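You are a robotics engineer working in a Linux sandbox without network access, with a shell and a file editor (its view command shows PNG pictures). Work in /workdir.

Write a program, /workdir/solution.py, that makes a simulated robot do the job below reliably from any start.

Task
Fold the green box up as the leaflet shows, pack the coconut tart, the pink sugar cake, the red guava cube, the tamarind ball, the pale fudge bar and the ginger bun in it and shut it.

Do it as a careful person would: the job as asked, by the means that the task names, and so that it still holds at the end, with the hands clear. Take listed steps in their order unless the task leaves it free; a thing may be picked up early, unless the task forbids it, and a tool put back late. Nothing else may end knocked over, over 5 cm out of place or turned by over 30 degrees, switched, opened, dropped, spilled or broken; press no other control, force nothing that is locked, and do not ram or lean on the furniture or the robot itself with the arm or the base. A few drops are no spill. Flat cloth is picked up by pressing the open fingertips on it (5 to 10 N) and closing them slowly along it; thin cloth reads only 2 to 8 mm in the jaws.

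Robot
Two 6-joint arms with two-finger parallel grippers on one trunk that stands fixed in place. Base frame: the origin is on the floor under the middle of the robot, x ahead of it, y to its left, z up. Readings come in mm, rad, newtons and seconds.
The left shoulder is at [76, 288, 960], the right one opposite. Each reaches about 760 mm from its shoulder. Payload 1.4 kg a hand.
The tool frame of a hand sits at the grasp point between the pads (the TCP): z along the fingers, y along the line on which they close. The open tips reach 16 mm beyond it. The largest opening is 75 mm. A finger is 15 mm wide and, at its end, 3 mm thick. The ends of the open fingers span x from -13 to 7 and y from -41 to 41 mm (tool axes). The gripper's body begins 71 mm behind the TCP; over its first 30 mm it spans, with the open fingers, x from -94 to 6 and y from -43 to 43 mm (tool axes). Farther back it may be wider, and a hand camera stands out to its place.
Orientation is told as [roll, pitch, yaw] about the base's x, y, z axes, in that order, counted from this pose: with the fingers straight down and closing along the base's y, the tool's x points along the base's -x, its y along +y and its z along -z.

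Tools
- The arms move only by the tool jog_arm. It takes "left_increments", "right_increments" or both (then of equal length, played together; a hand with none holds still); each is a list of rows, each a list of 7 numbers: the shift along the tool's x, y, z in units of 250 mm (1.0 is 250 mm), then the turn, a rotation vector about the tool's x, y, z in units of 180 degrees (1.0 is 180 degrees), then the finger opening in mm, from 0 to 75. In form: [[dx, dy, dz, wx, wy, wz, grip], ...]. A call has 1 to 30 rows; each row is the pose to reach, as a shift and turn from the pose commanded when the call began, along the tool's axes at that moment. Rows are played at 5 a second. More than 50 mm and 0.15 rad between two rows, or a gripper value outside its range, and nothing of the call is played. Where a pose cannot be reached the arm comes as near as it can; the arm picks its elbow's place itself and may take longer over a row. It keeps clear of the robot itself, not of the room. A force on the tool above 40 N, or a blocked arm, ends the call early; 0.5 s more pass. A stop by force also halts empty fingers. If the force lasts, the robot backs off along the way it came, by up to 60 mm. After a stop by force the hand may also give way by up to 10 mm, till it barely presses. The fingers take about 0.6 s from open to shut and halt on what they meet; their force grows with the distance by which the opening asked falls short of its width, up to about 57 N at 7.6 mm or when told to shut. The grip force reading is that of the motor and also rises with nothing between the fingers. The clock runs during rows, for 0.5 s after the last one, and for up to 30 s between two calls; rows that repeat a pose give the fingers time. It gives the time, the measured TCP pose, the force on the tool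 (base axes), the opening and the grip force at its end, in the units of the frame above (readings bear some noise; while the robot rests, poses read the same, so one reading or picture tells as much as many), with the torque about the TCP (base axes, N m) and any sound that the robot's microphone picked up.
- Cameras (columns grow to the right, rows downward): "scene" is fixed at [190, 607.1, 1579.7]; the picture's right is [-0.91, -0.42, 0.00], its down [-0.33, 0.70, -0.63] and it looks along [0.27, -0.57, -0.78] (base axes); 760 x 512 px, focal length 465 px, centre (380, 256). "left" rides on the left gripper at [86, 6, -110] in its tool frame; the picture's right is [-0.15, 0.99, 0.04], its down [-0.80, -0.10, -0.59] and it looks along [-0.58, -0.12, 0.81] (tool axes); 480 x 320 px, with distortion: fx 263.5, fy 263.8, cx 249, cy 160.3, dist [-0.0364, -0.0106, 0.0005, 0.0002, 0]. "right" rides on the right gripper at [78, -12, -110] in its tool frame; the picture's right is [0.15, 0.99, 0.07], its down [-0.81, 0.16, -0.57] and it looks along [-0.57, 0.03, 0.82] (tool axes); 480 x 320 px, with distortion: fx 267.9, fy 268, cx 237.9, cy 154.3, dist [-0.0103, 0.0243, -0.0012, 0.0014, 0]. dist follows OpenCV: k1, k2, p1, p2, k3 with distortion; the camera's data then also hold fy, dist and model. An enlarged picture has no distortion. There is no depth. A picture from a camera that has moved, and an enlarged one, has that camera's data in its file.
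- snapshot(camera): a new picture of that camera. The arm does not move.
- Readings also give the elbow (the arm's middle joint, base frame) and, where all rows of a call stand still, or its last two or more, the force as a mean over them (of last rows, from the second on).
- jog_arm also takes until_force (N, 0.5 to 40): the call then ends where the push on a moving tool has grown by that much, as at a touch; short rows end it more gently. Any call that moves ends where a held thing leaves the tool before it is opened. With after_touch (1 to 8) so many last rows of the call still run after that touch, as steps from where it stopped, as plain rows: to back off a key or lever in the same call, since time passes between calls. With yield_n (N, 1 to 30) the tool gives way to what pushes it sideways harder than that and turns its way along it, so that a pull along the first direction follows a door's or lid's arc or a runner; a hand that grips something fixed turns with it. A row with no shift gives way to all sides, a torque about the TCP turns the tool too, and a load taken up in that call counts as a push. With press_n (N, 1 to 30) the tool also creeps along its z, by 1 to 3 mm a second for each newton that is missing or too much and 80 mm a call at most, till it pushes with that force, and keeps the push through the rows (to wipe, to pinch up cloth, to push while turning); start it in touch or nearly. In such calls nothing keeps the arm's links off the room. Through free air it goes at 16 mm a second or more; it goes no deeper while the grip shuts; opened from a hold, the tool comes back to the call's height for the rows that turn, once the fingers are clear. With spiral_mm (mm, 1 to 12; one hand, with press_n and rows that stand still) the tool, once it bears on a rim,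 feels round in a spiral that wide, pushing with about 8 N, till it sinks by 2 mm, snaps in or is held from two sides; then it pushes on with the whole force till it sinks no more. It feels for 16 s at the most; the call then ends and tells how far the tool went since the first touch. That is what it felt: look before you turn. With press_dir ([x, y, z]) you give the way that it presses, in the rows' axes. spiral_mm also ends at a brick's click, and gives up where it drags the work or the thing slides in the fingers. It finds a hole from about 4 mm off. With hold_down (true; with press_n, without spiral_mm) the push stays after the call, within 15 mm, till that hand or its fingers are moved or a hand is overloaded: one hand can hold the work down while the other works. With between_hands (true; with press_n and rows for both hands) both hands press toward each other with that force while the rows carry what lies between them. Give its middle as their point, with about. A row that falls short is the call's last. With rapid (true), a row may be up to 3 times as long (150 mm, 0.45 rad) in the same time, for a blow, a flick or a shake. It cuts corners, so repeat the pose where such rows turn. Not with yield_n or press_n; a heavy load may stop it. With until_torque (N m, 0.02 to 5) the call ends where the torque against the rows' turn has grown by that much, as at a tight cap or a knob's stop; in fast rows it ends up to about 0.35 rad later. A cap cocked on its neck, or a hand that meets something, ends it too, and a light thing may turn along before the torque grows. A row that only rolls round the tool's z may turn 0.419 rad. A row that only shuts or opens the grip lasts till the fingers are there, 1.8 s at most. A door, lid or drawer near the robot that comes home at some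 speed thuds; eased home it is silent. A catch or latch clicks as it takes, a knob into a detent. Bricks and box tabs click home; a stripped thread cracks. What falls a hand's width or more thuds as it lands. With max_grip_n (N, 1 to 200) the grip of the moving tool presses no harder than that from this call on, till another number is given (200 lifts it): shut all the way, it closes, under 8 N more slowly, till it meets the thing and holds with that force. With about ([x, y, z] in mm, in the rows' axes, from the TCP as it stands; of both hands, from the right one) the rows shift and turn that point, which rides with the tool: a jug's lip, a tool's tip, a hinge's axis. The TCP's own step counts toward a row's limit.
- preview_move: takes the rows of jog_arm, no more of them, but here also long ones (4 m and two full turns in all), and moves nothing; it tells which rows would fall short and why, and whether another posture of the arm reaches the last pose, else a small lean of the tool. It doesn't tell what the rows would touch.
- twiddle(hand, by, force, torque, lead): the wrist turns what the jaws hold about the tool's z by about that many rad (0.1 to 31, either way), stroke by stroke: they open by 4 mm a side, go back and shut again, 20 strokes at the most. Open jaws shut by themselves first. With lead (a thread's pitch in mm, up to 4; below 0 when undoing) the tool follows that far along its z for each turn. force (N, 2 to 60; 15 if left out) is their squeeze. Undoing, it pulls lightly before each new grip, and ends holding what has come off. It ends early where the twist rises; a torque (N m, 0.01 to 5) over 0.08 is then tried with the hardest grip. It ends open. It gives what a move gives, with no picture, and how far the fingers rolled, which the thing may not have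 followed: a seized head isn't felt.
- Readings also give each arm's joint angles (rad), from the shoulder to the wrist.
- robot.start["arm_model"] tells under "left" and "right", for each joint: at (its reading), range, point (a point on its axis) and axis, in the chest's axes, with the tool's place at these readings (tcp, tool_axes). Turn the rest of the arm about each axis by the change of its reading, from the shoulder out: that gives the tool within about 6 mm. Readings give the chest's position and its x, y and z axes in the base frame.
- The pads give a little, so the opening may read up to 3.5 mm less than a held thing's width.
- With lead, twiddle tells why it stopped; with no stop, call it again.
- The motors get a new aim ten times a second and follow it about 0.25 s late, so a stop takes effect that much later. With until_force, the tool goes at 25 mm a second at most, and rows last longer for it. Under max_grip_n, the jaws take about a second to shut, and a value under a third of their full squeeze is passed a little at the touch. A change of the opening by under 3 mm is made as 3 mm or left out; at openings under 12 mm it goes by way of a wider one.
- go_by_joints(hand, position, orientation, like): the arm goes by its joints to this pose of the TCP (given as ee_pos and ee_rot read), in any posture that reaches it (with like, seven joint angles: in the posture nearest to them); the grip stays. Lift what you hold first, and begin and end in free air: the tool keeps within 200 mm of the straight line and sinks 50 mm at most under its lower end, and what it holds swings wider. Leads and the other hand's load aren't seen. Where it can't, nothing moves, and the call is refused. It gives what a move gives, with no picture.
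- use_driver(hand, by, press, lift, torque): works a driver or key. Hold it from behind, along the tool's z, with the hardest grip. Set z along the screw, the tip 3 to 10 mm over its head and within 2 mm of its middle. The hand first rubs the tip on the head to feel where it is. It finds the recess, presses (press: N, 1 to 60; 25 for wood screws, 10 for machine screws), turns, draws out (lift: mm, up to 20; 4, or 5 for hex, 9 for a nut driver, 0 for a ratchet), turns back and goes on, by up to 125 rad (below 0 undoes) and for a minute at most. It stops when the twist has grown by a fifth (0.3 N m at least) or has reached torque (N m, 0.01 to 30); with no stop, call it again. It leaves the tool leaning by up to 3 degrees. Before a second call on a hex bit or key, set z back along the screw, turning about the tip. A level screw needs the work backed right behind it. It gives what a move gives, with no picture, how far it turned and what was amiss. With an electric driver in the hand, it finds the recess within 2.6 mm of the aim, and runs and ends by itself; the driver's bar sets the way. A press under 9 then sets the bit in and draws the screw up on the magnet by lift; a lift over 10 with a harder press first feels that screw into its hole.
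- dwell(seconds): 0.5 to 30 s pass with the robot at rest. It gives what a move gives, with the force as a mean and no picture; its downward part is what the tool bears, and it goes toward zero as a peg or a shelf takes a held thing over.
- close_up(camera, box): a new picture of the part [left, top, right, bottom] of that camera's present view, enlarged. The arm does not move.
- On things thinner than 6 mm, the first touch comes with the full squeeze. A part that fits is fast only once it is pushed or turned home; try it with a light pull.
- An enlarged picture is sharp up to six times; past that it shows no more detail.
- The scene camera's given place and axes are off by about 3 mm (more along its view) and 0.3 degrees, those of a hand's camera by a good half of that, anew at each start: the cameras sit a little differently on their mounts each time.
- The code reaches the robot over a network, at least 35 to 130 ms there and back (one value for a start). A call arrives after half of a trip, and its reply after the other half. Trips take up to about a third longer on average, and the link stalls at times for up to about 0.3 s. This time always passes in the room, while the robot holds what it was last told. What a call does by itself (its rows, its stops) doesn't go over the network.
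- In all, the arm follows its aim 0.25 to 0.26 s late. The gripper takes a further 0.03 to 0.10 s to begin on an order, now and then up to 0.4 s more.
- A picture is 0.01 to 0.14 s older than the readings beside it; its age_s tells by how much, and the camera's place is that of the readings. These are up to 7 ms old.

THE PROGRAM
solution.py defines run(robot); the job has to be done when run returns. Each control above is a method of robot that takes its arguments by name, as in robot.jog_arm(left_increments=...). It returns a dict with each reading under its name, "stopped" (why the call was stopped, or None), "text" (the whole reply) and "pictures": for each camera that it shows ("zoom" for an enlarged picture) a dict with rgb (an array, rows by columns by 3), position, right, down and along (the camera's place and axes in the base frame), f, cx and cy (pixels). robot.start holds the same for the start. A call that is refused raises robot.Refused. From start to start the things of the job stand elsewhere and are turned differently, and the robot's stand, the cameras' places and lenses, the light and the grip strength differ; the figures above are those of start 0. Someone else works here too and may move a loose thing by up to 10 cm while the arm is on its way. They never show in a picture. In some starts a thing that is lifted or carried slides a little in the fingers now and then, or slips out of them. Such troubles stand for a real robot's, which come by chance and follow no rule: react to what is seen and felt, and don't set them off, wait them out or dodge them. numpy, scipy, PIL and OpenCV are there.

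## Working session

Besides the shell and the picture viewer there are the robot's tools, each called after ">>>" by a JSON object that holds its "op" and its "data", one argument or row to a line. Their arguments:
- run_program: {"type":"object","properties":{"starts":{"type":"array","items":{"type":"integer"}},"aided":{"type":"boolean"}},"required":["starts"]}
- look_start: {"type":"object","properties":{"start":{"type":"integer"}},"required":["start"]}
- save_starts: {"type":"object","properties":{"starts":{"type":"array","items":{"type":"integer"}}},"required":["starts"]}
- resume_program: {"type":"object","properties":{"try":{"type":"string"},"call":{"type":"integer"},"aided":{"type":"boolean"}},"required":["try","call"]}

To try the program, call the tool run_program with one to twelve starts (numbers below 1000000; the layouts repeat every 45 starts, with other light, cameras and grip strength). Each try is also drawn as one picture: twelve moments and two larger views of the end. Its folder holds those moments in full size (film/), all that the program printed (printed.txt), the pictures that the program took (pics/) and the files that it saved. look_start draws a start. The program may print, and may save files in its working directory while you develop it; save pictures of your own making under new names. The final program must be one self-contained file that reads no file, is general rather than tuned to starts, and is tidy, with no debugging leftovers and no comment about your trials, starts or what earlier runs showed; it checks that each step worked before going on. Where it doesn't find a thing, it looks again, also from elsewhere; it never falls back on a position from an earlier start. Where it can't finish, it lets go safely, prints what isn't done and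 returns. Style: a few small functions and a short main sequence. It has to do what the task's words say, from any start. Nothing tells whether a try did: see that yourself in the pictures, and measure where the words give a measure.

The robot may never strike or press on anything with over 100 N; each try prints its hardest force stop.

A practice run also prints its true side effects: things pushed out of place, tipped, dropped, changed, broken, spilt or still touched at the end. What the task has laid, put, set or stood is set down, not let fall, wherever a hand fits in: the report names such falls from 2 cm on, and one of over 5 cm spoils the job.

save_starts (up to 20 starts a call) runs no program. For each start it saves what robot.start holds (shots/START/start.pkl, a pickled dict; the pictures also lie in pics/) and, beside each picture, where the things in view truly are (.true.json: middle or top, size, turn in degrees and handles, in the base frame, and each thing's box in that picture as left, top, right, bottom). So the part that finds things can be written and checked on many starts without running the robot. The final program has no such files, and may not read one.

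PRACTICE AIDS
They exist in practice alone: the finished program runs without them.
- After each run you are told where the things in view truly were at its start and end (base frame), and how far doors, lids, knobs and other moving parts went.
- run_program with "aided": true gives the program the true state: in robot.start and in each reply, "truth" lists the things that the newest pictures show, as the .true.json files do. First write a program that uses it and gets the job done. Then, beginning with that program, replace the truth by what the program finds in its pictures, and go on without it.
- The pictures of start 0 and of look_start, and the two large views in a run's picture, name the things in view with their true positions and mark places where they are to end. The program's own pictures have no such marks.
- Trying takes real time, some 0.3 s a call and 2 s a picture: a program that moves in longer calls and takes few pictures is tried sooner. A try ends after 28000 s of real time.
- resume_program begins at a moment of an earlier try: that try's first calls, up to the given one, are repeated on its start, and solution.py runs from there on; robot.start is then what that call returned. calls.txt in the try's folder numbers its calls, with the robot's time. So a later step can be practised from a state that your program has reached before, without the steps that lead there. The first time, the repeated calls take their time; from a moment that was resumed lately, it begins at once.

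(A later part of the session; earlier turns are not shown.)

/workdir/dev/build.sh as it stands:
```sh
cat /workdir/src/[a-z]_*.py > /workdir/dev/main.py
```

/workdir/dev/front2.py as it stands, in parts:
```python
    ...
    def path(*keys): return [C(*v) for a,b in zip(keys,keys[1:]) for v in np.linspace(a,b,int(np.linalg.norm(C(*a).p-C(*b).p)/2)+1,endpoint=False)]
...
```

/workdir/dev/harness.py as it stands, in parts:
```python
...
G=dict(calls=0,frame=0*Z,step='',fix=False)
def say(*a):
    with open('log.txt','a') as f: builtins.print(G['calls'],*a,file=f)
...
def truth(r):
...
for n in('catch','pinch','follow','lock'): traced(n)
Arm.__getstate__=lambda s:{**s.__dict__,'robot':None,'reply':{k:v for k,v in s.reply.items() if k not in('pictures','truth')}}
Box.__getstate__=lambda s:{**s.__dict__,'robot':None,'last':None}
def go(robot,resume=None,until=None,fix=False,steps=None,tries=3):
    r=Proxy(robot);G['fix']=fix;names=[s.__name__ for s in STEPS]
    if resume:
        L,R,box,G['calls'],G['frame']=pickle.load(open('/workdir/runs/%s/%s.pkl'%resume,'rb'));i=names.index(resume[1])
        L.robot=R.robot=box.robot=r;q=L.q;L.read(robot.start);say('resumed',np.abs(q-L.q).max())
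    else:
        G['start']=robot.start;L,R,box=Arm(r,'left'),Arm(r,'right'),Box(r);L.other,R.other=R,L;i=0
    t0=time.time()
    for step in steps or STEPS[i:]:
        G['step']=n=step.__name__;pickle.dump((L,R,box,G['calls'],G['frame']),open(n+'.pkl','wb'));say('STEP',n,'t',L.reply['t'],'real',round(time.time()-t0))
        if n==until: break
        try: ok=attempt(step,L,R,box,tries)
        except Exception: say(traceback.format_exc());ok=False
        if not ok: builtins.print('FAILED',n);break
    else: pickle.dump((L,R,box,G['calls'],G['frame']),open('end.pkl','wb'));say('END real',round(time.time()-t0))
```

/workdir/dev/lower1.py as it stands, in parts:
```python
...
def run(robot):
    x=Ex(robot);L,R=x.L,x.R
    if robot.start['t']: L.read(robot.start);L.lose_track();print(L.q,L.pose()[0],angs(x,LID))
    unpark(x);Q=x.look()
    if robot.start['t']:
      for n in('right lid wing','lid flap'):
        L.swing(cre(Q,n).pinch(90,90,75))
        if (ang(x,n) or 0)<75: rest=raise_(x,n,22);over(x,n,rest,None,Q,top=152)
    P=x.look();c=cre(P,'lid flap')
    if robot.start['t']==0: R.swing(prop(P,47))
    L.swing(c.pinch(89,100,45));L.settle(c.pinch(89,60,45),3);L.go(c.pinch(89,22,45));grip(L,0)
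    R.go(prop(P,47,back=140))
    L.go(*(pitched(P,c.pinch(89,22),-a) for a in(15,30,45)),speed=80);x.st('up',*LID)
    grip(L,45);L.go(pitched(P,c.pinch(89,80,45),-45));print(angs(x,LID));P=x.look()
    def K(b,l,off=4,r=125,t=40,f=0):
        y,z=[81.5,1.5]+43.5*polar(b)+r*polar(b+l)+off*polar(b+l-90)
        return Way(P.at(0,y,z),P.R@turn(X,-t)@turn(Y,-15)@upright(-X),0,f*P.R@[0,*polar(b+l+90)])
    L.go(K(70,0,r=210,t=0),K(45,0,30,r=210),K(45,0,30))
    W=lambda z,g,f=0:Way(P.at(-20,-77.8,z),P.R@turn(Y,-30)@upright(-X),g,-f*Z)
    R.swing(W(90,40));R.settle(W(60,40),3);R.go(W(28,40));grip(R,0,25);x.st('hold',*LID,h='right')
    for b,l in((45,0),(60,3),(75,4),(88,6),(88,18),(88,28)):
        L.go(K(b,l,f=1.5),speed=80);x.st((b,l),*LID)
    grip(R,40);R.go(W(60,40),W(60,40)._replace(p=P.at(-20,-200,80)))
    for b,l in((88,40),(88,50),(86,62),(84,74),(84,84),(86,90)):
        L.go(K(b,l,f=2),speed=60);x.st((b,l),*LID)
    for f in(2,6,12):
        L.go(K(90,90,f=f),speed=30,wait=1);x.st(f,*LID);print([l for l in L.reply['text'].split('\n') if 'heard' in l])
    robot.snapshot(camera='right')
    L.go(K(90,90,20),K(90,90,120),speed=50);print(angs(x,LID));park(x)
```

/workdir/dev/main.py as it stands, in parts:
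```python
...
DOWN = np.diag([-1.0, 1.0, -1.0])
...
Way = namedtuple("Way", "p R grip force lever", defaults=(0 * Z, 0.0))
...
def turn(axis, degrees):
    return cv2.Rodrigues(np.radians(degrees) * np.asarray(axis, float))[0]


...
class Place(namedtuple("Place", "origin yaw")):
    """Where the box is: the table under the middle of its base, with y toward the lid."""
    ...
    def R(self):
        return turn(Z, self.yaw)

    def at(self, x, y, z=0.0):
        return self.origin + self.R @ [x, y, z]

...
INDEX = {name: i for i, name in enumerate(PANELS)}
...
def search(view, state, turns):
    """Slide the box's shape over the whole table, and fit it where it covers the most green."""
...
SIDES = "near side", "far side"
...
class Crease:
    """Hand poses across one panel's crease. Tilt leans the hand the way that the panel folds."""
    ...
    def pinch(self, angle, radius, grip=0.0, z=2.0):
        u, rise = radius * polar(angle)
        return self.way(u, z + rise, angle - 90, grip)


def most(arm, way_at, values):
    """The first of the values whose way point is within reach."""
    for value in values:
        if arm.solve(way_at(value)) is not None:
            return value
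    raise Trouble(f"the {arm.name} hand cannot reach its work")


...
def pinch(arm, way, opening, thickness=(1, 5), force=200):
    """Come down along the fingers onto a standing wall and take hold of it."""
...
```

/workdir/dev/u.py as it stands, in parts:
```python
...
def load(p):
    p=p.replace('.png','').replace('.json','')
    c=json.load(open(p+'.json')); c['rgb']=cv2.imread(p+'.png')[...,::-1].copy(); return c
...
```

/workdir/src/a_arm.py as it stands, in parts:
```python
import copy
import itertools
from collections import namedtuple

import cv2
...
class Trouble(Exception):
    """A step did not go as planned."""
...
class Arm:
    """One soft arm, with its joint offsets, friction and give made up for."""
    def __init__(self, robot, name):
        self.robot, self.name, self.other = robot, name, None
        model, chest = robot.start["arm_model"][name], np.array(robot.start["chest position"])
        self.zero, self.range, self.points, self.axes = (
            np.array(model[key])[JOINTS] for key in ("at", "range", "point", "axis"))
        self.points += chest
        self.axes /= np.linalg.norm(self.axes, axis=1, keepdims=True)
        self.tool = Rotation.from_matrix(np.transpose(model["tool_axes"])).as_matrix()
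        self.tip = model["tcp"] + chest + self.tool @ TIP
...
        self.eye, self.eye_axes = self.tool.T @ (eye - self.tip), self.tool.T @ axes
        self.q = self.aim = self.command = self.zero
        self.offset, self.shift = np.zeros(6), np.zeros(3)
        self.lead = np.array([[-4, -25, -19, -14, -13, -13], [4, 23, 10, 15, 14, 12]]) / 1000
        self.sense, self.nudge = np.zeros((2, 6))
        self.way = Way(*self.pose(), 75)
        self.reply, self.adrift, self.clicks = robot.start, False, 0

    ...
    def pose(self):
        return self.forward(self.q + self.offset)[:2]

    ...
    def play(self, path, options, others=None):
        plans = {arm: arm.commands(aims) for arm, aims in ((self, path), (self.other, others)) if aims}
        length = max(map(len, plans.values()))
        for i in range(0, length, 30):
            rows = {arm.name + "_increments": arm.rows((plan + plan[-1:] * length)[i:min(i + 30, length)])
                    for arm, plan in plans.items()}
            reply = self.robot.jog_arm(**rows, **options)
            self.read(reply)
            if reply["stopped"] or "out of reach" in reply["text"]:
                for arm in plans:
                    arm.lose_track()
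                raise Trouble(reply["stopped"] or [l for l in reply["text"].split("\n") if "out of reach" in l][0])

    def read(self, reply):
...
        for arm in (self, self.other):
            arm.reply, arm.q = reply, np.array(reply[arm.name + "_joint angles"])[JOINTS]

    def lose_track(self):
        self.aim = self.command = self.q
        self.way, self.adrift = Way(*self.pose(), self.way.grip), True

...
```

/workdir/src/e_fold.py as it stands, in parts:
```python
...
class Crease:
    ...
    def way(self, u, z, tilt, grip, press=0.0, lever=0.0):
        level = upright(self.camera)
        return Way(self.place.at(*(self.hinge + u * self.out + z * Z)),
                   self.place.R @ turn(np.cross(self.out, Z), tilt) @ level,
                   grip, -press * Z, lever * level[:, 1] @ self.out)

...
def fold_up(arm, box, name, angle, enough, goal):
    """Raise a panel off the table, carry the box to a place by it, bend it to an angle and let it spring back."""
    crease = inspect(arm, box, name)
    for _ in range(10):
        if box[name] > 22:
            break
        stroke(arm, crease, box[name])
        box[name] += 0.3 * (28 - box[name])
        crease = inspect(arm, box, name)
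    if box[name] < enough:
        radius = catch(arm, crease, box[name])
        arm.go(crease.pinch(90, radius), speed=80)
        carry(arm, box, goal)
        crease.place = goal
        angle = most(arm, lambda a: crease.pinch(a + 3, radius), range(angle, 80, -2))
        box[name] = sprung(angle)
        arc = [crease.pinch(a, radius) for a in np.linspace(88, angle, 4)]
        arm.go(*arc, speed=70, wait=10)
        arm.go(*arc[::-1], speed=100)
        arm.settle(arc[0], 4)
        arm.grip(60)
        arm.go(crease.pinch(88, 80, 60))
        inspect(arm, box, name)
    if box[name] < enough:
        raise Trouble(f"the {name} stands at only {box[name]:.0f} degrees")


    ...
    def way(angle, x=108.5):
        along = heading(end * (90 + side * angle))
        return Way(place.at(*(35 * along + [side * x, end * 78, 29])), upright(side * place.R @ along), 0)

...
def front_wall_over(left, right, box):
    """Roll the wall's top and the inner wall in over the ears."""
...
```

```bash
cd /workdir; cat > dev/lg.sh <<'E'
# usage: lg.sh RUN START [from-step] [to-step]
sed -n "/STEP ${3:-get}/,/STEP ${4:-zzz}/p" /workdir/runs/$1_start$2/log.txt | sed -E "s/\. / /g;s/\.\]/]/g;s/ +/ /g;s/\[ /[/g;s/ \]/]/g;s/['{}():,]//g;s/ look//;s/ err//;s/sup 0//;s/near /n/g;s/far /f/g;s/the box does not look as it should/NOLOOK/" | tr '\n' '|'; echo
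E
for s in 2 7 11 16; do sh dev/lg.sh 102 $s sides; echo; done
```

```text
77 STEP sides_up t 167.6 real 158|79 [451 40 21] [-1.2 -2.8 0] .80 nside 1 0 fside 0 0 |81 [452 36 21] [0.6 -6 -0.1] .73 nside 1 0 |90 [451 40 21] [1 -1.6 0] .66 nside 7 5 |99 [449 40 21] [1.6 -0.8 -0.2] .67 nside 9 6 |109 [449 39 21] [1.7 -2 -0.3] .66 nside 13 10 |119 [448 40 21] [1 -0.8 -0.3] .67 nside 16 12 |128 [446 40 20] [0 -0.6 0.5] .67 nside 17 14 |139 [446 40 21] [0.7 -0.3 -0.4] .69 nside 19 16 |148 [445 39 21] [0.1 -1 0.5] .66 nside 21 17 |157 [444 40 21] [0.5 -1 -0.4] .65 nside 21 18 |166 [443 39 21] [1.1 -1.2 -0.1] .67 nside 23 19 |170 catch w 2.1 e [9 3 8] f [0 0 0]|181 [371 284 0] [-2.5 1.4 -0.5] .65 nside 86 84 |183 [372 288 1] [-1.4 5.7 -0.3] .79 fside 1 1 |193 [375 287 0] [-0.2 5.7 -0.6] .82 fside 10 7 |202 [376 284 0] [0.5 2.9 -0.6] .78 fside 13 11 |211 [378 284 1] [-0.2 2.9 -0.4] .78 fside 16 14 |220 [379 285 1] [0.7 3.5 -0.4] .74 fside 19 17 |230 [381 285 1] [0.4 3.9 -0.2] .81 fside 20 18 |242 [374 286 0] [0.1 2.4 -0.7] .82 fside 21 19 |251 [368 287 0] [0.2 2.5 0] .84 fside 22 20 |262 [362 289 -0] [-0.1 2.1 -0.5] .85 fside 23 21 |269 catch w 2.1 e [-2 -0 10] f [0 0 0]|280 [375 281 -0] [0 3.7 -0.5] .76 fside 88 87 ffront ear 0 -9 fback ear 0 -10 |280 FIXED|280 STEP ears_in t 641.9 real 788|284 pinch w 2.1 e [1 0 1] f [0 0 0]|290 [388 278 -0] [-1.7 3.4 -0.3] .82  |300 pinch w 2.1 e [3 0 1] f [0 0 0]|310 pinch w 2.1 e [4 -0 0] f [0 0 0]|320 [396 276 -2] [4.4 1.3 0.5] .69 nfront ear 90 89 nback ear 88 88 |330 pinch w 2.1 e [-5 0 1] f [0 0 0]|340 pinch w 2.1 e [-3 1 1] f [0 0 0]|350 [392 272 -2] [0 1.8 0.1] .82 ffront ear 88 88 fback ear 88 89 |350 STEP front_wall_up t 804.6 real 1009|357 pinch w 2.1 e [1 -1 1] f [0 0 0]|369 follow w 0.0 e [-1 -2 -1] f [-0 3 0]|377 [392 278 -0] [-2.2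 -0.4 -0.4] .76 front 34 33 |377 STEP front_wall_over t 851.8 real 1062|411 follow w 40.8 e [-2 -3 3] f [-1 -3 -16]|414 lock w 0.0 e [0 0 0] f [0 0 0]|414 !! front_wall_over stopped in row 8 right hand the held thing left the tool; the commanded pose is now the measured one|445 follow w 39.8 e [1 -13 -0] f [-1 -1 -4]|454 lock w 45.0 e [1 4 -3] f [0 0 0]|457 [399 336 -2] [-0.2 0.7 -0] .70 front 27 38 top 72 46 inner 54 9 |457 FIXED|457 !! front_wall_over the tabs do not hold|

79 STEP sides_up t 168.5 real 169|81 [317 158 333] [0.8 -1.9 0.2] .74 nside 4 0 fside -1 0 |83 [319 161 333] [2.5 0.7 -0.3] .88 fside -3 0 |92 [322 159 333] [2.6 -0.5 0.2] .90 fside 5 6 |101 [326 157 333] [4.2 -0.5 0.4] .88 fside 13 10 |110 [327 156 334] [3.1 -0.1 0.5] .87 fside 16 12 |119 [330 155 334] [4.4 -0.1 0.6] .87 fside 20 15 |129 [331 154 334] [2.8 -0.3 0.6] .86 fside 21 17 |138 [335 152 334] [5.9 -0.8 -0.1] .83 fside 23 18 |142 catch w 2.4 e [-6 5 14] f [0 0 0]|153 [377 273 1] [2 -3.8 -0] .62 fside 87 85 |157 pinch w 2.2 e [0 2 -0] f [0 0 0]|163 [413 281 -0] [1.2 2.5 -0.4] .79  |165 [410 280 0] [-1.3 1.6 0.4] .83 nside -1 0 |178 [412 280 -0] [3.5 3.1 -0.1] .78 nside 6 7 |187 [413 280 0] [4.7 2.9 0.2] .82 nside 10 12 |196 [412 280 1] [3.2 2.3 -0.4] .78 nside 14 16 |206 [415 281 1] [4.4 2.9 -0.1] .77 nside 16 18 |217 [416 282 1] [5.1 2.7 0.1] .81 nside 19 20 |226 [417 283 2] [3.5 3 0.7] .78 nside 22 22 |236 [417 284 2] [1.5 3.9 0.2] .78 nside 24 23 |240 catch w 2.2 e [17 -3 10] f [0 0 0]|251 [376 283 1] [0.3 3.4 -0.2] .80 nside 85 83 |251 STEP ears_in t 575.9 real 714|255 pinch w 1.9 e [-0 -1 1] f [0 0 0]|261 [390 281 -0] [1 2.7 -0.3] .80  |269 pinch w 1.9 e [1 1 -1] f [0 0 0]|279 pinch w 1.9 e [4 -0 1] f [0 0 0]|289 [393 278 -2] [4.2 -0.4 -0.6] .85 nfront ear 90 89 nback ear 89 88 |300 pinch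 w 1.9 e [-2 0 1] f [0 0 0]|311 pinch w 1.9 e [-1 -1 0] f [0 0 0]|321 [393 275 -1] [2.8 0.5 -0.5] .84 ffront ear 89 88 fback ear 87 88 |321 STEP front_wall_up t 740.3 real 945|329 pinch w 2.2 e [-1 0 -0] f [0 0 0]|341 follow w 0.0 e [-0 -1 -0] f [1 3 0]|349 [395 279 -1] [2.1 -1.7 -0.5] .78 front 37 36 |349 STEP front_wall_over t 789.2 real 1003|377 follow w 40.6 e [0 0 0] f [0 0 0]|377 !! front_wall_over stopped in row 1 right hand the held thing left the tool; the commanded pose is now the measured one|410 follow w 40.3 e [2 4 -0] f [-3 -6 -7]|451 lock w 45.1 e [1 3 1] f [0 0 0]|454 [385 275 -4] [3.1 -0.4 -0.8] .86 front 53 53 top 56 57 inner 46 47 |454 !! front_wall_over the tabs do not hold|

80 STEP sides_up t 164.6 real 162|82 [483 -33 341] [1.2 -5.6 0.3] .72 nside 0 0 fside 0 0 |84 [484 -28 342] [2.3 -0.3 0.7] .77 nside 1 0 |95 [483 -24 341] [0.8 3.5 0.2] .82 nside 8 6 |104 [480 -23 341] [-0.4 4.1 0] .76 nside 15 10 |113 [478 -24 341] [0.1 2.9 -0.2] .73 nside 17 13 |122 [476 -23 341] [-0.2 3.7 -0.4] .74 nside 22 16 |128 catch w 2.3 e [9 -11 11] f [0 0 0]|139 [370 282 -1] [-8.3 1.9 -1.3] .68 nside 88 82 |139 FIXED|141 [374 284 -0] [-3.7 4 -0.1] .77 fside 0 1 |151 [375 280 -0] [-1.2 -0.2 -0.5] .87 fside 9 7 |161 [376 279 -1] [0.6 -1.7 -0.6] .85 fside 13 12 |170 [378 278 -0] [0.6 -1.8 -0.3] .84 nside 78 82 fside 16 15 |180 [377 280 -0] [-1.5 0.2 -0.2] .84 nside 77 82 fside 18 16 |189 [374 279 -0] [-0.8 -1.7 -0.4] .83 fside 20 18 |200 [366 282 -1] [-2.4 -1.8 -0.1] .80 fside 21 20 |210 [358 283 -2] [-0.5 -3.9 -0.1] .85 fside 21 21 |220 [344 289 -3] [-3.9 -0.8 -0.2] .79 fside 23 22 |226 catch w 4.2 e [-4 -0 4] f [0 0 0]|237 [378 281 -1] [1 0 -0.1] .80 fside 84 83 |237 STEP ears_in t 525.6 real 650|246 pinch w 1.9 e [2 1 0] f [0 0 0]|256 pinch w 1.9 e [-1 0 0] f [0 0 0]|266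 [375 277 -2] [-4 -2.5 0.8] .81 nside 78 82 nfront ear 89 88 nback ear 89 88 |275 pinch w 1.9 e [0 0 2] f [0 0 0]|286 pinch w 1.9 e [2 0 0] f [0 0 0]|296 [375 273 -2] [-4 -4.7 1] .83 nside 78 82 ffront ear 87 87 fback ear 88 90 |296 STEP front_wall_up t 664.1 real 853|302 pinch w 1.9 e [-1 -0 2] f [0 0 0]|308 [389 282 1] [-0.5 1.4 1.7] .83  |314 pinch w 2.3 e [6 -1 4] f [0 0 0]|325 follow w 0.0 e [-2 1 3] f [-0 3 1]|333 [386 289 4] [-4.4 -3.7 0.7] .80 front 33 31 |333 STEP front_wall_over t 726.2 real 930|368 follow w 41.0 e [1 0 3] f [-2 -8 -17]|377 lock w 44.8 e [2 2 -4] f [0 0 0]|380 [386 341 3] [-2.3 -0.6 0.8] .70 front 35 50 top 67 39 inner 46 1 |380 FIXED|380 !! front_wall_over the tabs do not hold|397 follow w 40.3 e [4 -1 1] f [-0 -0 -1]|397 !! front_wall_over the right hand cannot reach [381 257 795]|

80 STEP sides_up t 184.5 real 177|82 [406 202 195] [1.9 1.1 -0.1] .82 nside -1 0 fside 2 0 |84 [407 204 195] [2.7 2.9 0.1] .70 nside -1 0 |93 [406 201 195] [0.9 -1.1 -0.2] .74 nside 5 6 |105 [407 200 195] [1 -1.5 -0.2] .73 nside 10 11 |115 [408 201 195] [1.2 -1.1 0.1] .73 nside 14 14 |126 [408 201 195] [2.2 -0.6 0.2] .74 nside 15 16 |135 [409 201 195] [1.2 -0.9 -0.9] .73 nside 17 17 |145 [410 201 195] [1.5 -0.9 -0.8] .72 nside 19 19 |155 [409 201 195] [1.2 -0.7 -0.5] .72 nside 21 20 |164 [411 201 196] [2.2 -1.5 -0.4] .73 nside 22 21 |168 catch w 3.2 e [-3 -3 12] f [0 0 0]|180 [364 281 1] [-5.8 -1.5 0.1] .69 nside 86 81 |182 [367 287 1] [-2.2 4.1 0.1] .79 fside 1 0 |191 [366 285 1] [-0.9 1.9 -0.1] .85 fside 8 8 |201 [373 282 1] [5.8 -1 -0.2] .86 fside 14 12 |210 [369 284 1] [0.1 0.8 0.1] .85 fside 14 14 |219 [371 283 1] [0.4 0.2 -0] .84 fside 16 17 |232 [370 283 1] [-0.8 -0.1 0.1] .84 fside 18 19 |242 [370 282 1] [0.6 -1 -0.1] .81 fside 20 21 |251 [370 282 1] [-0.5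 -1 0.1] .83 fside 21 23 |261 [370 282 1] [-0.6 -1.5 0.1] .84 fside 24 25 |265 catch w 2.2 e [-9 1 9] f [0 0 0]|276 [375 280 -0] [0.8 -0.4 -0.1] .75 fside 87 87 ffront ear 0 -11 fback ear 0 -11 |276 FIXED|276 STEP ears_in t 645.8 real 792|281 pinch w 2.0 e [-0 1 -0] f [0 0 0]|288 [388 277 1] [2 0.3 0.2] .74  |298 pinch w 2.0 e [2 0 -1] f [0 0 0]|308 pinch w 2.0 e [3 -1 0] f [0 0 0]|318 [384 272 0] [-2 -2.8 0.1] .81 nfront ear 89 89 nback ear 88 88 |330 pinch w 2.0 e [1 1 -1] f [0 0 0]|340 pinch w 2.0 e [-0 1 2] f [0 0 0]|350 [385 270 0] [0.1 -2.9 0.3] .77 ffront ear 88 88 fback ear 89 89 |350 STEP front_wall_up t 816.4 real 1018|359 pinch w 2.0 e [3 0 1] f [0 0 0]|371 follow w 0.0 e [-0 -1 -2] f [-1 3 -0]|379 [384 278 3] [-0.1 -3.1 -0.4] .83 front 34 33 |379 STEP front_wall_over t 864.8 real 1076|406 follow w 40.5 e [0 0 0] f [0 0 0]|406 !! front_wall_over stopped in row 1 right hand the held thing left the tool; the commanded pose is now the measured one|442 follow w 41.0 e [0 3 2] f [-3 -10 -10]|450 heard click click|455 lock w 44.5 e [0 1 -2] f [0 0 0]|458 [381 269 1] [0.7 -1.6 -0.3] .81 front 93 89 top 81 79 inner 98 100 |458 STEP back_wall_up t 967.4 real 1190|470 pinch w 0.0 e [33 -8 49] f [0 0 0]|470 !! back_wall_up the fingers missed the card|490 pinch w 0.0 e [31 -8 45] f [0 0 0]|490 !! back_wall_up the fingers missed the card|
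```

```bash
cd /workdir/src && python3 - <<'E'
s=open('a_arm.py').read()
i=s.index("            if reply[\"stopped\"] or");j=s.index("    def read(")
s=s[:i]+'''            short = re.search(".*out of reach.*", reply["text"])
            if reply["stopped"] or short:
                others = others or [(self.other.aim, self.other.way)]
                self.lose_track()
                self.other.lose_track()
                snap = re.search(r"row (\\d+).*left the tool", reply["stopped"] or "")
                if self.loaded or not snap:
                    raise Trouble(reply["stopped"] or short[0])
                done = min(i + int(snap[1]), length - 1) / length  # card that snaps over is no reason to stop
                return self.play(path[int(done * len(path)):], options, others[int(done * len(others)):])

'''+s[j:]
s=s.replace("import itertools\n","import itertools\nimport re\n").replace("self.reply, self.adrift, self.clicks = robot.start, False, 0","self.reply, self.adrift, self.loaded, self.clicks = robot.start, False, False, 0")
open('a_arm.py','w').write(s)
s=open('e_fold.py').read()
s=s.replace('''    for _ in range(10):
        if box[name] > 22:''','''    for strokes in range(9):
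        if box[name] > 23 - 1.3 * strokes:''')
open('e_fold.py','w').write(s)
s=open('../dev/harness.py').read()
s=s.replace('''    if resume:
        L,R,box,G['calls'],G['frame']=pickle.load(open('/workdir/runs/%s/%s.pkl'%resume,'rb'));i=names.index(resume[1])
''','''    if robot.start['t']:
        import glob
        def gap(f): a=pickle.load(open(f,'rb'))[0].reply;return abs(a['t']-robot.start['t'])+sum(np.abs(np.subtract(a[k],robot.start[k])).sum() for k in('left_ee_pos','right_ee_pos'))
        f=min(glob.glob('/workdir/runs/*/%s.pkl'%resume),key=gap);say(f,gap(f))
        L,R,box,G['calls'],G['frame']=pickle.load(open(f,'rb'));i=names.index(resume) if resume in names else 0
''').replace("Arm.__getstate__","Arm.loaded=False\nArm.__getstate__")
s+='''
def watch(box,names,arms=('right',),cam='right',when=lambda:True):
    _play=Arm.play
    def play(s,*a):
        _play(s,*a)
        if s.name in arms and when():
            t=truth(s.robot.snapshot(camera=cam));P=box.place;I=lambda v:' '.join('%.0f'%x for x in v)
            say('tip',I(P.R.T@(s.pose()[0]-P.origin)),'f',I(P.R.T@s.way.force),'w',s.width,'a',I(t[4+INDEX[n]] for n in names),'d',I(t[:2]-P.origin[:2]))
    Arm.play=play
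'''
open('../dev/harness.py','w').write(s)
E
sh ../dev/build.sh; cat > ../solution.py <<'E'
import sys
sys.path.insert(0,'/workdir/dev')
import harness,main
def front(L,R,box):
    harness.watch(box,('front','top','inner','base'));main.front_wall_over(L,R,box)
def run(robot): harness.go(robot,'front_wall_over',steps=[front],fix=True,tries=1)
E
```

```text
(no output)
```

>>> {"op": "resume_program", "data": {
  "try": "102_start11",
  "call": 333,
  "aided": true
}}

```text
start 11: the program ran to its end; ended at 788 s after 89 calls; force stops 1, the hardest at 40 N; side effects: none; picture: runs/103_start11/film.png
truly, at the start (base frame, mm): green box middle [483.0, -34.0, 736.0], turned -19.0 degrees; coconut tart middle [554.0, -305.0, 749.0], turned -26.0 degrees; green box inside top [483.0, -32.0, 737.0], turned -19.0 degrees; pink sugar cake middle [610.0, -450.0, 751.0], turned 139.0 degrees; red guava cube middle [544.0, -375.0, 751.0], turned -14.0 degrees; tamarind ball middle [463.0, -406.0, 752.0], turned -29.0 degrees; pale fudge bar middle [465.0, -318.0, 750.0], turned -95.0 degrees; ginger bun middle [520.0, -487.0, 749.0], turned 160.0 degrees; green box left side middle [361.0, 8.0, 736.0], turned to 0.0 degrees (shut 90.0, open 0.0); green box left front ear middle [327.0, -92.0, 736.0], turned to 0.0 degrees (shut 90.0, open 0.0); green box left back ear middle [395.0, 105.0, 736.0], turned to 0.0 degrees (shut 90.0, open 0.0); green box front wall middle [449.0, -131.0, 736.0], turned to -0.0 degrees (shut 90.0, open 0.0); green box wall top middle [441.0, -155.0, 736.0], turned to -0.0 degrees (shut 90.0, open 0.0); green box inner wall middle [433.0, -178.0, 736.0], turned to 0.0 degrees (shut 90.0, open 0.0); green box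 back wall middle [516.0, 64.0, 736.0], turned to -0.0 degrees (shut 90.0, open 0.0); green box left lid wing middle [437.0, 198.0, 736.0], turned to 0.0 degrees (shut 90.0, open 0.0)
truly, at the end (base frame, mm): green box middle [396.0, 298.0, 736.0], turned 2.0 degrees; coconut tart middle [554.0, -305.0, 749.0], turned -26.0 degrees; green box inside top [395.0, 300.0, 737.0], turned 2.0 degrees; pink sugar cake middle [610.0, -450.0, 751.0], turned 139.0 degrees; red guava cube middle [544.0, -375.0, 751.0], turned -14.0 degrees; tamarind ball middle [463.0, -406.0, 752.0], turned -29.0 degrees; pale fudge bar middle [465.0, -318.0, 750.0], turned -95.0 degrees; ginger bun middle [520.0, -487.0, 749.0], turned 160.0 degrees; green box wall top middle [400.0, 197.0, 770.0], turned to 158.1 degrees (shut 90.0, open 0.0); green box front wall middle [399.0, 205.0, 754.0], turned to 58.1 degrees (shut 90.0, open 0.0); green box inner wall middle [399.0, 215.0, 754.0], turned to 6.5 degrees (shut 90.0, open 0.0); green box left front ear middle [296.0, 239.0, 761.0], turned to 149.5 degrees (shut 90.0, open 0.0); green box right front ear middle [499.0, 247.0, 761.0], turned to 149.1 degrees (shut 90.0, open 0.0); green box left side middle [281.0, 293.0, 756.0], turned to 68.4 degrees (shut 90.0, open 0.0); green box right side middle [510.0, 303.0, 756.0], turned to 67.9 degrees (shut 90.0, open 0.0); green box left back ear middle [300.0, 373.0, 765.0], turned to 87.4 degrees (shut 90.0, open 0.0)
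truly, parts that move: green box left side turns from 90 (shut) to 0 (open) degrees: 0 at the start, 0 to 138.4 on the way, 68.4 at the end; green box left front ear turns from 90 (shut) to 0 (open) degrees: 0 at the start, -5.8 to 170.6 on the way, 149.5 at the end; green box left back ear turns from 90 (shut) to 0 (open) degrees: 0 at the start, -6 to 148.1 on the way, 87.4 at the end; green box front wall turns from 90 (shut) to 0 (open) degrees: -0 at the start, -1.7 to 104.8 on the way, 58.1 at the end; green box wall top turns from 90 (shut) to 0 (open) degrees: -0 at the start, -0.1 to 158.5 on the way, 158.1 at the end; green box inner wall turns from 90 (shut) to 0 (open) degrees: 0 at the start, 0 to 11.4 on the way, 6.5 at the end; green box back wall turns from 90 (shut) to 0 (open) degrees: -0 at the start, -0.9 to 13.6 on the way, 0 at the end; green box left lid wing turns from 90 (shut) to 0 (open) degrees: 0 at the start, 0 to 0.1 on the way, 0.1 at the end
FAILED front
```

```bash
cd /workdir; cut -d' ' -f2- runs/103_start11/log.txt | awk 'NR>6' | cut -c1-90
```

```text
tip -8 -158 33 f 0 1 1 w 39.9 a 36 1 1 0 d 4 4
tip -9 -151 39 f -0 1 1 w 39.9 a 42 2 1 0 d 4 4
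tip -10 -145 43 f -0 1 1 w 39.9 a 46 3 2 0 d 4 4
tip -10 -139 49 f -0 1 1 w 39.9 a 51 3 2 0 d 4 4
tip -11 -134 51 f -0 1 1 w 39.9 a 56 4 3 0 d 4 4
tip -11 -129 55 f -0 1 1 w 39.9 a 60 4 3 0 d 4 4
tip -10 -121 60 f -0 1 1 w 39.9 a 66 4 3 0 d 4 4
tip -10 -113 63 f -0 1 0 w 39.9 a 72 4 3 0 d 4 4
tip -11 -104 66 f -0 1 0 w 39.9 a 79 4 3 0 d 4 4
tip -11 -94 68 f -0 1 -0 w 39.9 a 87 4 3 0 d 4 4
tip -10 -88 67 f -0 1 -1 w 39.9 a 91 6 5 0 d 4 4
tip -11 -83 67 f -0 1 -1 w 39.9 a 92 9 7 0 d 4 4
tip -12 -82 60 f -0 2 -2 w 39.9 a 92 11 9 0 d 4 4
tip -12 -83 57 f -0 3 -2 w 39.9 a 93 12 8 0 d 4 4
tip -12 -81 57 f -0 3 -3 w 39.9 a 94 12 8 0 d 4 4
tip -13 -80 57 f 0 5 -3 w 39.9 a 94 12 9 0 d 4 4
tip -13 -77 56 f 0 5 -4 w 39.9 a 96 14 10 0 d 4 4
tip -13 -71 53 f 0 6 -5 w 39.9 a 102 16 11 0 d 4 4
tip -12 -66 49 f 1 5 -6 w 40.3 a 103 23 11 0 d 4 4
tip -12 -60 40 f 1 4 -8 w 40.3 a 104 49 11 0 d 4 4
tip -11 -59 36 f 1 1 -8 w 40.3 a 104 54 11 0 d 4 4
tip -9 -61 34 f 1 -0 -9 w 40.3 a 105 54 11 0 d 4 4
tip -10 -61 33 f 1 -1 -10 w 40.7 a 105 54 11 0 d 4 4
tip -9 -62 32 f 1 -2 -12 w 40.7 a 105 55 10 0 d 4 4
tip -10 -62 31 f 0 -3 -13 w 40.7 a 105 55 10 0 d 4 4
tip -11 -62 29 f 0 -3 -15 w 41.0 a 105 55 10 0 d 4 4
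tip -11 -63 27 f 0 -5 -15 w 41.0 a 105 56 10 0 d 4 4
tip -11 -64 27 f 0 -6 -16 w 41.0 a 105 56 10 0 d 4 4
tip -13 -66 20 f 0 -7 -18 w 41.0 a 105 56 10 0 d 4 4
  follow w 41.0 e [-2.  1.  2.] f [  1.  -7. -18.]
tip -6 -71 30 f 0 0 0 w 10.3 a 52 158 9 5 d 7 10
tip -10 -79 20 f 0 0 0 w 14.1 a 53 158 9 0 d 7 13
tip -9 -72 30 f 0 0 0 w 8.0 a 56 158 7 3 d 9 16
  lock w 8.4 e [0. 0. 0.] f [0. 0. 0.]
!! front: stopped in row 3 (right hand): the force on the tool passed its limit at 40 N (t
tip -8 -72 23 f 0 0 0 w 8.4 a 58 158 6 0 d 9 16
tip -5 -72 26 f 0 0 0 w 45.2 a 58 158 6 0 d 9 16
tip -6 -72 26 f 0 0 0 w 45.2 a 58 158 6 0 d 9 16
tip -10 -112 82 f 0 0 0 w 45.2 a 58 158 6 0 d 9 16
```

```bash
cd /workdir/dev; cat > r6.py <<'E'
from main import *
import pickle
class Rb: start=pickle.load(open('/workdir/shots/0/start.pkl','rb'))
L,R=Arm(Rb,'left'),Arm(Rb,'right')
def m(arm,f,vals):
    try: return most(arm,f,vals)
    except Trouble: return None
for yaw in(0,15):
  for y in(280,250,220,190,168):
    P=Place(np.array([385,y,736.]),yaw)
    print(yaw,y,[m(R,lambda t:Way(P.at(-10,-72,18),P.R@turn(X,t)@turn(Y,-lam)@DOWN,0),range(-20,50,2)) for lam in(0,15,25,35)])
for yaw in(-40,-20,0,20,40):
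    print(yaw,[[m(L,lambda a:Crease(Place(np.array([x,280,736.]),yaw),n).pinch(a,25),range(170,80,-2)) for n in SIDES] for x in(350,372,400)])
E
python3 r6.py
```

```text
0 280 [26, 14, 8, 4]
0 250 [20, 8, 2, -4]
0 220 [12, 2, -6, -12]
0 190 [6, -6, -12, -18]
0 168 [2, -10, -18, -20]
15 280 [46, 20, 8, -2]
15 250 [36, 12, 0, -10]
15 220 [26, 4, -8, -20]
15 190 [18, -6, -18, -20]
15 168 [10, -12, -20, -20]
-40 [[148, 164], [144, 166], [140, 168]]
-20 [[146, 154], [142, 156], [138, 158]]
0 [[148, 148], [144, 150], [138, 152]]
20 [[148, 152], [144, 154], [140, 158]]
40 [[154, 164], [150, 164], [144, 166]]
```

```bash
cd /workdir && ls src dev && wc -l src/*.py && cat src/a_arm.py
```

```text
dev:
__pycache__
an1.py
an2.py
back1.py
build.sh
cal1.pkl
cal1.py
cal2.py
close1.py
core.py
draw.py
dry.py
dry2.py
ex.py
fing.py
fold.py
front1.py
front2.py
harness.py
keep.py
keep2.py
keep3.py
leaf.py
lg.sh
lib0.py
lib1.py
lower1.py
main.py
mont.py
pack1.py
phase1.py
phase2.py
phase2b.py
phase2c.py
phase2d.py
press1.py
r2.py
r3.py
r4.py
r5.py
r6.py
reach.py
steps.py
stroke_old.py
t1.py
t2.pkl
t2.py
t3.py
t4.py
t5.py
t6.py
top.py
tuck1.py
u.py
wings2.py

src:
a_arm.py
b_see.py
c_cal.py
d_box.py
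e_fold.py
z_main.py
  245 src/a_arm.py
  204 src/b_see.py
   81 src/c_cal.py
   75 src/d_box.py
  429 src/e_fold.py
   28 src/z_main.py
 1062 total
import copy
import itertools
import re
from collections import namedtuple

import cv2
import numpy as np
from scipy.ndimage import gaussian_filter1d, map_coordinates
from scipy.optimize import least_squares
from scipy.spatial.transform import Rotation

X, Y, Z = np.eye(3)
DOWN = np.diag([-1.0, 1.0, -1.0])
TIP = np.array([1.0, 0.0, 16.0])
JOINTS = [0, 1, 3, 4, 5, 6]
STIFFNESS = np.array([70, 70, 70, 30, 10, 10]) * 1000.0  # N mm per rad
FLEX = 0.1
CARD = 3.0
NEAR, FAR = -1, 1

# A place for the fingertips, with the opening, and the force that they apply
# at `lever` mm along the closing line.
Way = namedtuple("Way", "p R grip force lever", defaults=(0 * Z, 0.0))


class Trouble(Exception):
    """A step did not go as planned."""


def turn(axis, degrees):
    return cv2.Rodrigues(np.radians(degrees) * np.asarray(axis, float))[0]


def exp(vector):
    return cv2.Rodrigues(np.asarray(vector, float))[0]


def log(R):
    return Rotation.from_matrix(R).as_rotvec()


def polar(degrees):
    return np.array([np.cos(np.radians(degrees)), np.sin(np.radians(degrees))])


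def unit(vectors):
    return vectors / (np.linalg.norm(vectors, axis=-1, keepdims=True) + 1e-12)


def dot(a, b):
    return (a * b).sum(-1)


def rotated(axes, vectors):
    return np.einsum("nij,nj->ni", axes, vectors)


def camera_place(picture):
    axes = np.transpose([picture[key] for key in ("right", "down", "along")])
    return np.array(picture["position"], float), Rotation.from_matrix(axes).as_matrix()


# ---------------------------------------------------------------- the arms

class Arm:
    """One soft arm, with its joint offsets, friction and give made up for."""

    def __init__(self, robot, name):
        self.robot, self.name, self.other = robot, name, None
        model, chest = robot.start["arm_model"][name], np.array(robot.start["chest position"])
        self.zero, self.range, self.points, self.axes = (
            np.array(model[key])[JOINTS] for key in ("at", "range", "point", "axis"))
        self.points += chest
        self.axes /= np.linalg.norm(self.axes, axis=1, keepdims=True)
        self.tool = Rotation.from_matrix(np.transpose(model["tool_axes"])).as_matrix()
        self.tip = model["tcp"] + chest + self.tool @ TIP
        eye, axes = camera_place(robot.start["pictures"][name])
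        self.eye, self.eye_axes = self.tool.T @ (eye - self.tip), self.tool.T @ axes
        self.q = self.aim = self.command = self.zero
        self.offset, self.shift = np.zeros(6), np.zeros(3)
        self.lead = np.array([[-4, -25, -19, -14, -13, -13], [4, 23, 10, 15, 14, 12]]) / 1000
        self.sense, self.nudge = np.zeros((2, 6))
        self.way = Way(*self.pose(), 75)
        self.reply, self.adrift, self.loaded, self.clicks = robot.start, False, False, 0

    def forward(self, q):
        """Fingertip place, tool axes and Jacobian at these joint angles."""
        R, shift, axes, points = np.eye(3), self.shift, [], []
        for axis, point, angle in zip(self.axes, self.points, q - self.zero):
            axes.append(R @ axis)
            points.append(R @ point + shift)
            step = exp(axis * angle)
            shift, R = shift + R @ (point - step @ point), R @ step
        p = R @ self.tip + shift
        return p, R @ self.tool, np.vstack([np.cross(axes, p - points).T, np.transpose(axes)])

    def pose(self):
        return self.forward(self.q + self.offset)[:2]

    def solve(self, way, seed=None, margin=0.03):
        """Joint readings for a way point, or None where it is out of reach."""
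        if seed is None:
            x, y, _ = way.p - 170 * way.R[:, 2] - self.points[0]
            seed = np.array([np.arctan2(y, x) * self.axes[0, 2], 0.7, 1.6, 0.5, 1.57, 0])
        q = seed
        for _ in range(40):
            p, R, J = self.forward(q + self.offset)
            error = np.r_[way.p - p, 200 * log(way.R @ R.T)]
            if np.abs(error).max() < 0.05:
                return q
            J[3:] *= 200
            step = np.linalg.solve(J.T @ J + 10 * np.eye(6), J.T @ error)
            q = np.clip(q + step * min(1, 0.4 / np.abs(step).max()), *(self.range + [margin, -margin]).T)
        return None

    def joints(self, way, seed=None):
        q = self.solve(way, seed)
        if q is None:
            raise Trouble(f"the {self.name} hand cannot reach {np.round(way.p)}")
        return q

    def lines(self, ways, speed, count=None):
        """Joint aims, five a second, along straight lines through the way points."""
        path, a, q = [], self.way, self.aim
        for b in ways:
            twist = log(b.R @ a.R.T)
            length = max(np.linalg.norm(b.p - a.p), 150 * np.linalg.norm(twist),
                         abs(b.grip - a.grip) / 1.5, 1.5 * np.linalg.norm(b.force - a.force))
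            steps = count or max(1, int(np.ceil(5 * length / speed)))
            for t in np.arange(1, steps + 1) / steps:
                p, _, grip, force, lever = (u + t * (v - u) for u, v in zip(a, b))
                way = Way(p, exp(t * twist) @ a.R, grip, force, lever)
                q = self.joints(way, q)
                path.append((q, way))
            a = b
        return path

    def go(self, *ways, speed=120, wait=0.0, **options):
        """Straight through the way points, then `wait` seconds at the last."""
        path = self.lines(ways, speed)
        self.play(path + path[-1:] * int(5 * wait), options)

    def go_both(self, mine, others, steps):
        """Both hands in step, with so many rows for each pair of way points."""
        self.play(self.lines(mine, 0, steps), {}, self.other.lines(others, 0, steps))

    def swing(self, way):
        """Through free air by the joints."""
        if self.adrift:
            self.rejoin()
        q = self.joints(way)
        count = int(np.abs(q - self.aim).max() / 0.11) + 2
        self.play([(step, way) for step in np.linspace(self.aim, q, count)[1:]], {})

    def settle(self, way, tolerance=2.0):
        """Go to a free way point and nudge the joints until the readings agree with it."""
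        before = self.q
        self.go(way, speed=70, wait=0.4)
        for j in np.flatnonzero((self.q - before) * self.sense > 0.01):
            side = int(self.sense[j] > 0)
            self.lead[side, j] += np.clip(self.command[j] - self.q[j] - self.lead[side, j], -0.015, 0.015) / 4
        for _ in range(4):
            if np.linalg.norm(self.pose()[0] - way.p) < tolerance:
                return
            miss = np.where(np.abs(self.aim - self.q) > 0.003, self.aim - self.q, 0)
            self.nudge = np.where(miss * self.sense < 0, 0, self.nudge + np.clip(0.8 * miss, -0.015, 0.015))
            self.sense = np.where(miss, np.sign(miss), self.sense)
            self.go(way, wait=0.2)

    def commands(self, path):
        """Joint commands that lead the aims by friction and load."""
        commands, last = [], self.motor if self.way.force.any() else self.q
        previous = self.command
        for q, way in path:
            _, R, J = self.forward(q + self.offset)
            give = J.T @ np.r_[way.force, np.cross(way.lever * R[:, 1], way.force)] / STIFFNESS
            motor = q + FLEX * give
            self.nudge = self.nudge * np.exp(-np.abs(motor - last) / 0.03)
            self.sense, last = np.clip(self.sense + (motor - last) / 0.0012, -1, 1), motor
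            lead = self.lead.mean(0) + self.sense * (self.lead[1] - self.lead[0]) / 2
            command = np.clip(motor + give + lead + self.nudge, *(self.range + [0.01, -0.01]).T)
            step = J @ (command - previous)
            count = int(max(np.linalg.norm(step[:3]) / 44, np.linalg.norm(step[3:]) / 0.14)) + 1
            commands += [(c, way.grip) for c in np.linspace(previous, command, count + 1)[1:]]
            previous = command
        (self.aim, self.way), self.motor = path[-1], last
        return commands

    def rows(self, commands):
        p0, R0, _ = self.forward(self.command)
        rows = []
        for self.command, grip in commands:
            p, R, _ = self.forward(self.command)
            shift = R0.T @ (p - R @ TIP - p0) + TIP
            rows.append(np.r_[shift / 250, log(R0.T @ R) / np.pi, np.clip(grip, 0, 75)].tolist())
        return rows

    def play(self, path, options, others=None):
        plans = {arm: arm.commands(aims) for arm, aims in ((self, path), (self.other, others)) if aims}
        length = max(map(len, plans.values()))
        for i in range(0, length, 30):
            rows = {arm.name + "_increments": arm.rows((plan + plan[-1:] * length)[i:min(i + 30, length)])
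                    for arm, plan in plans.items()}
            reply = self.robot.jog_arm(**rows, **options)
            self.read(reply)
            short = re.search(".*out of reach.*", reply["text"])
            if reply["stopped"] or short:
                others = others or [(self.other.aim, self.other.way)]
                self.lose_track()
                self.other.lose_track()
                snap = re.search(r"row (\d+).*left the tool", reply["stopped"] or "")
                if self.loaded or not snap:
                    raise Trouble(reply["stopped"] or short[0])
                done = min(i + int(snap[1]), length - 1) / length  # card that snaps over is no reason to stop
                return self.play(path[int(done * len(path)):], options, others[int(done * len(others)):])

    def read(self, reply):
        self.clicks += reply["text"].partition("heard:")[2].partition("\n")[0].count("click")
        for arm in (self, self.other):
            arm.reply, arm.q = reply, np.array(reply[arm.name + "_joint angles"])[JOINTS]

    def lose_track(self):
        self.aim = self.command = self.q
        self.way, self.adrift = Way(*self.pose(), self.way.grip), True

    def rejoin(self):
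        """Set the robot's own commanded pose anew, after a move that was cut short."""
        p, R, _ = self.forward(self.command)
        self.read(self.robot.go_by_joints(hand=self.name, position=(p - R @ TIP - self.shift).tolist(),
                                          orientation=Rotation.from_matrix(R @ DOWN).as_euler("xyz").tolist()))
        self.adrift = False

    def grip(self, opening, force=200, wait=0.6):
        self.go(self.way._replace(grip=opening), speed=999, wait=wait, max_grip_n=force)

    def step(self, vector, speed=120):
        self.go(self.way._replace(p=self.way.p + vector, force=0 * Z), speed=speed)

    @property
    def width(self):
        return self.reply[self.name + "_gripper_width"]

    @property
    def squeeze(self):
        return self.reply[self.name + "_grasp_force"]
```

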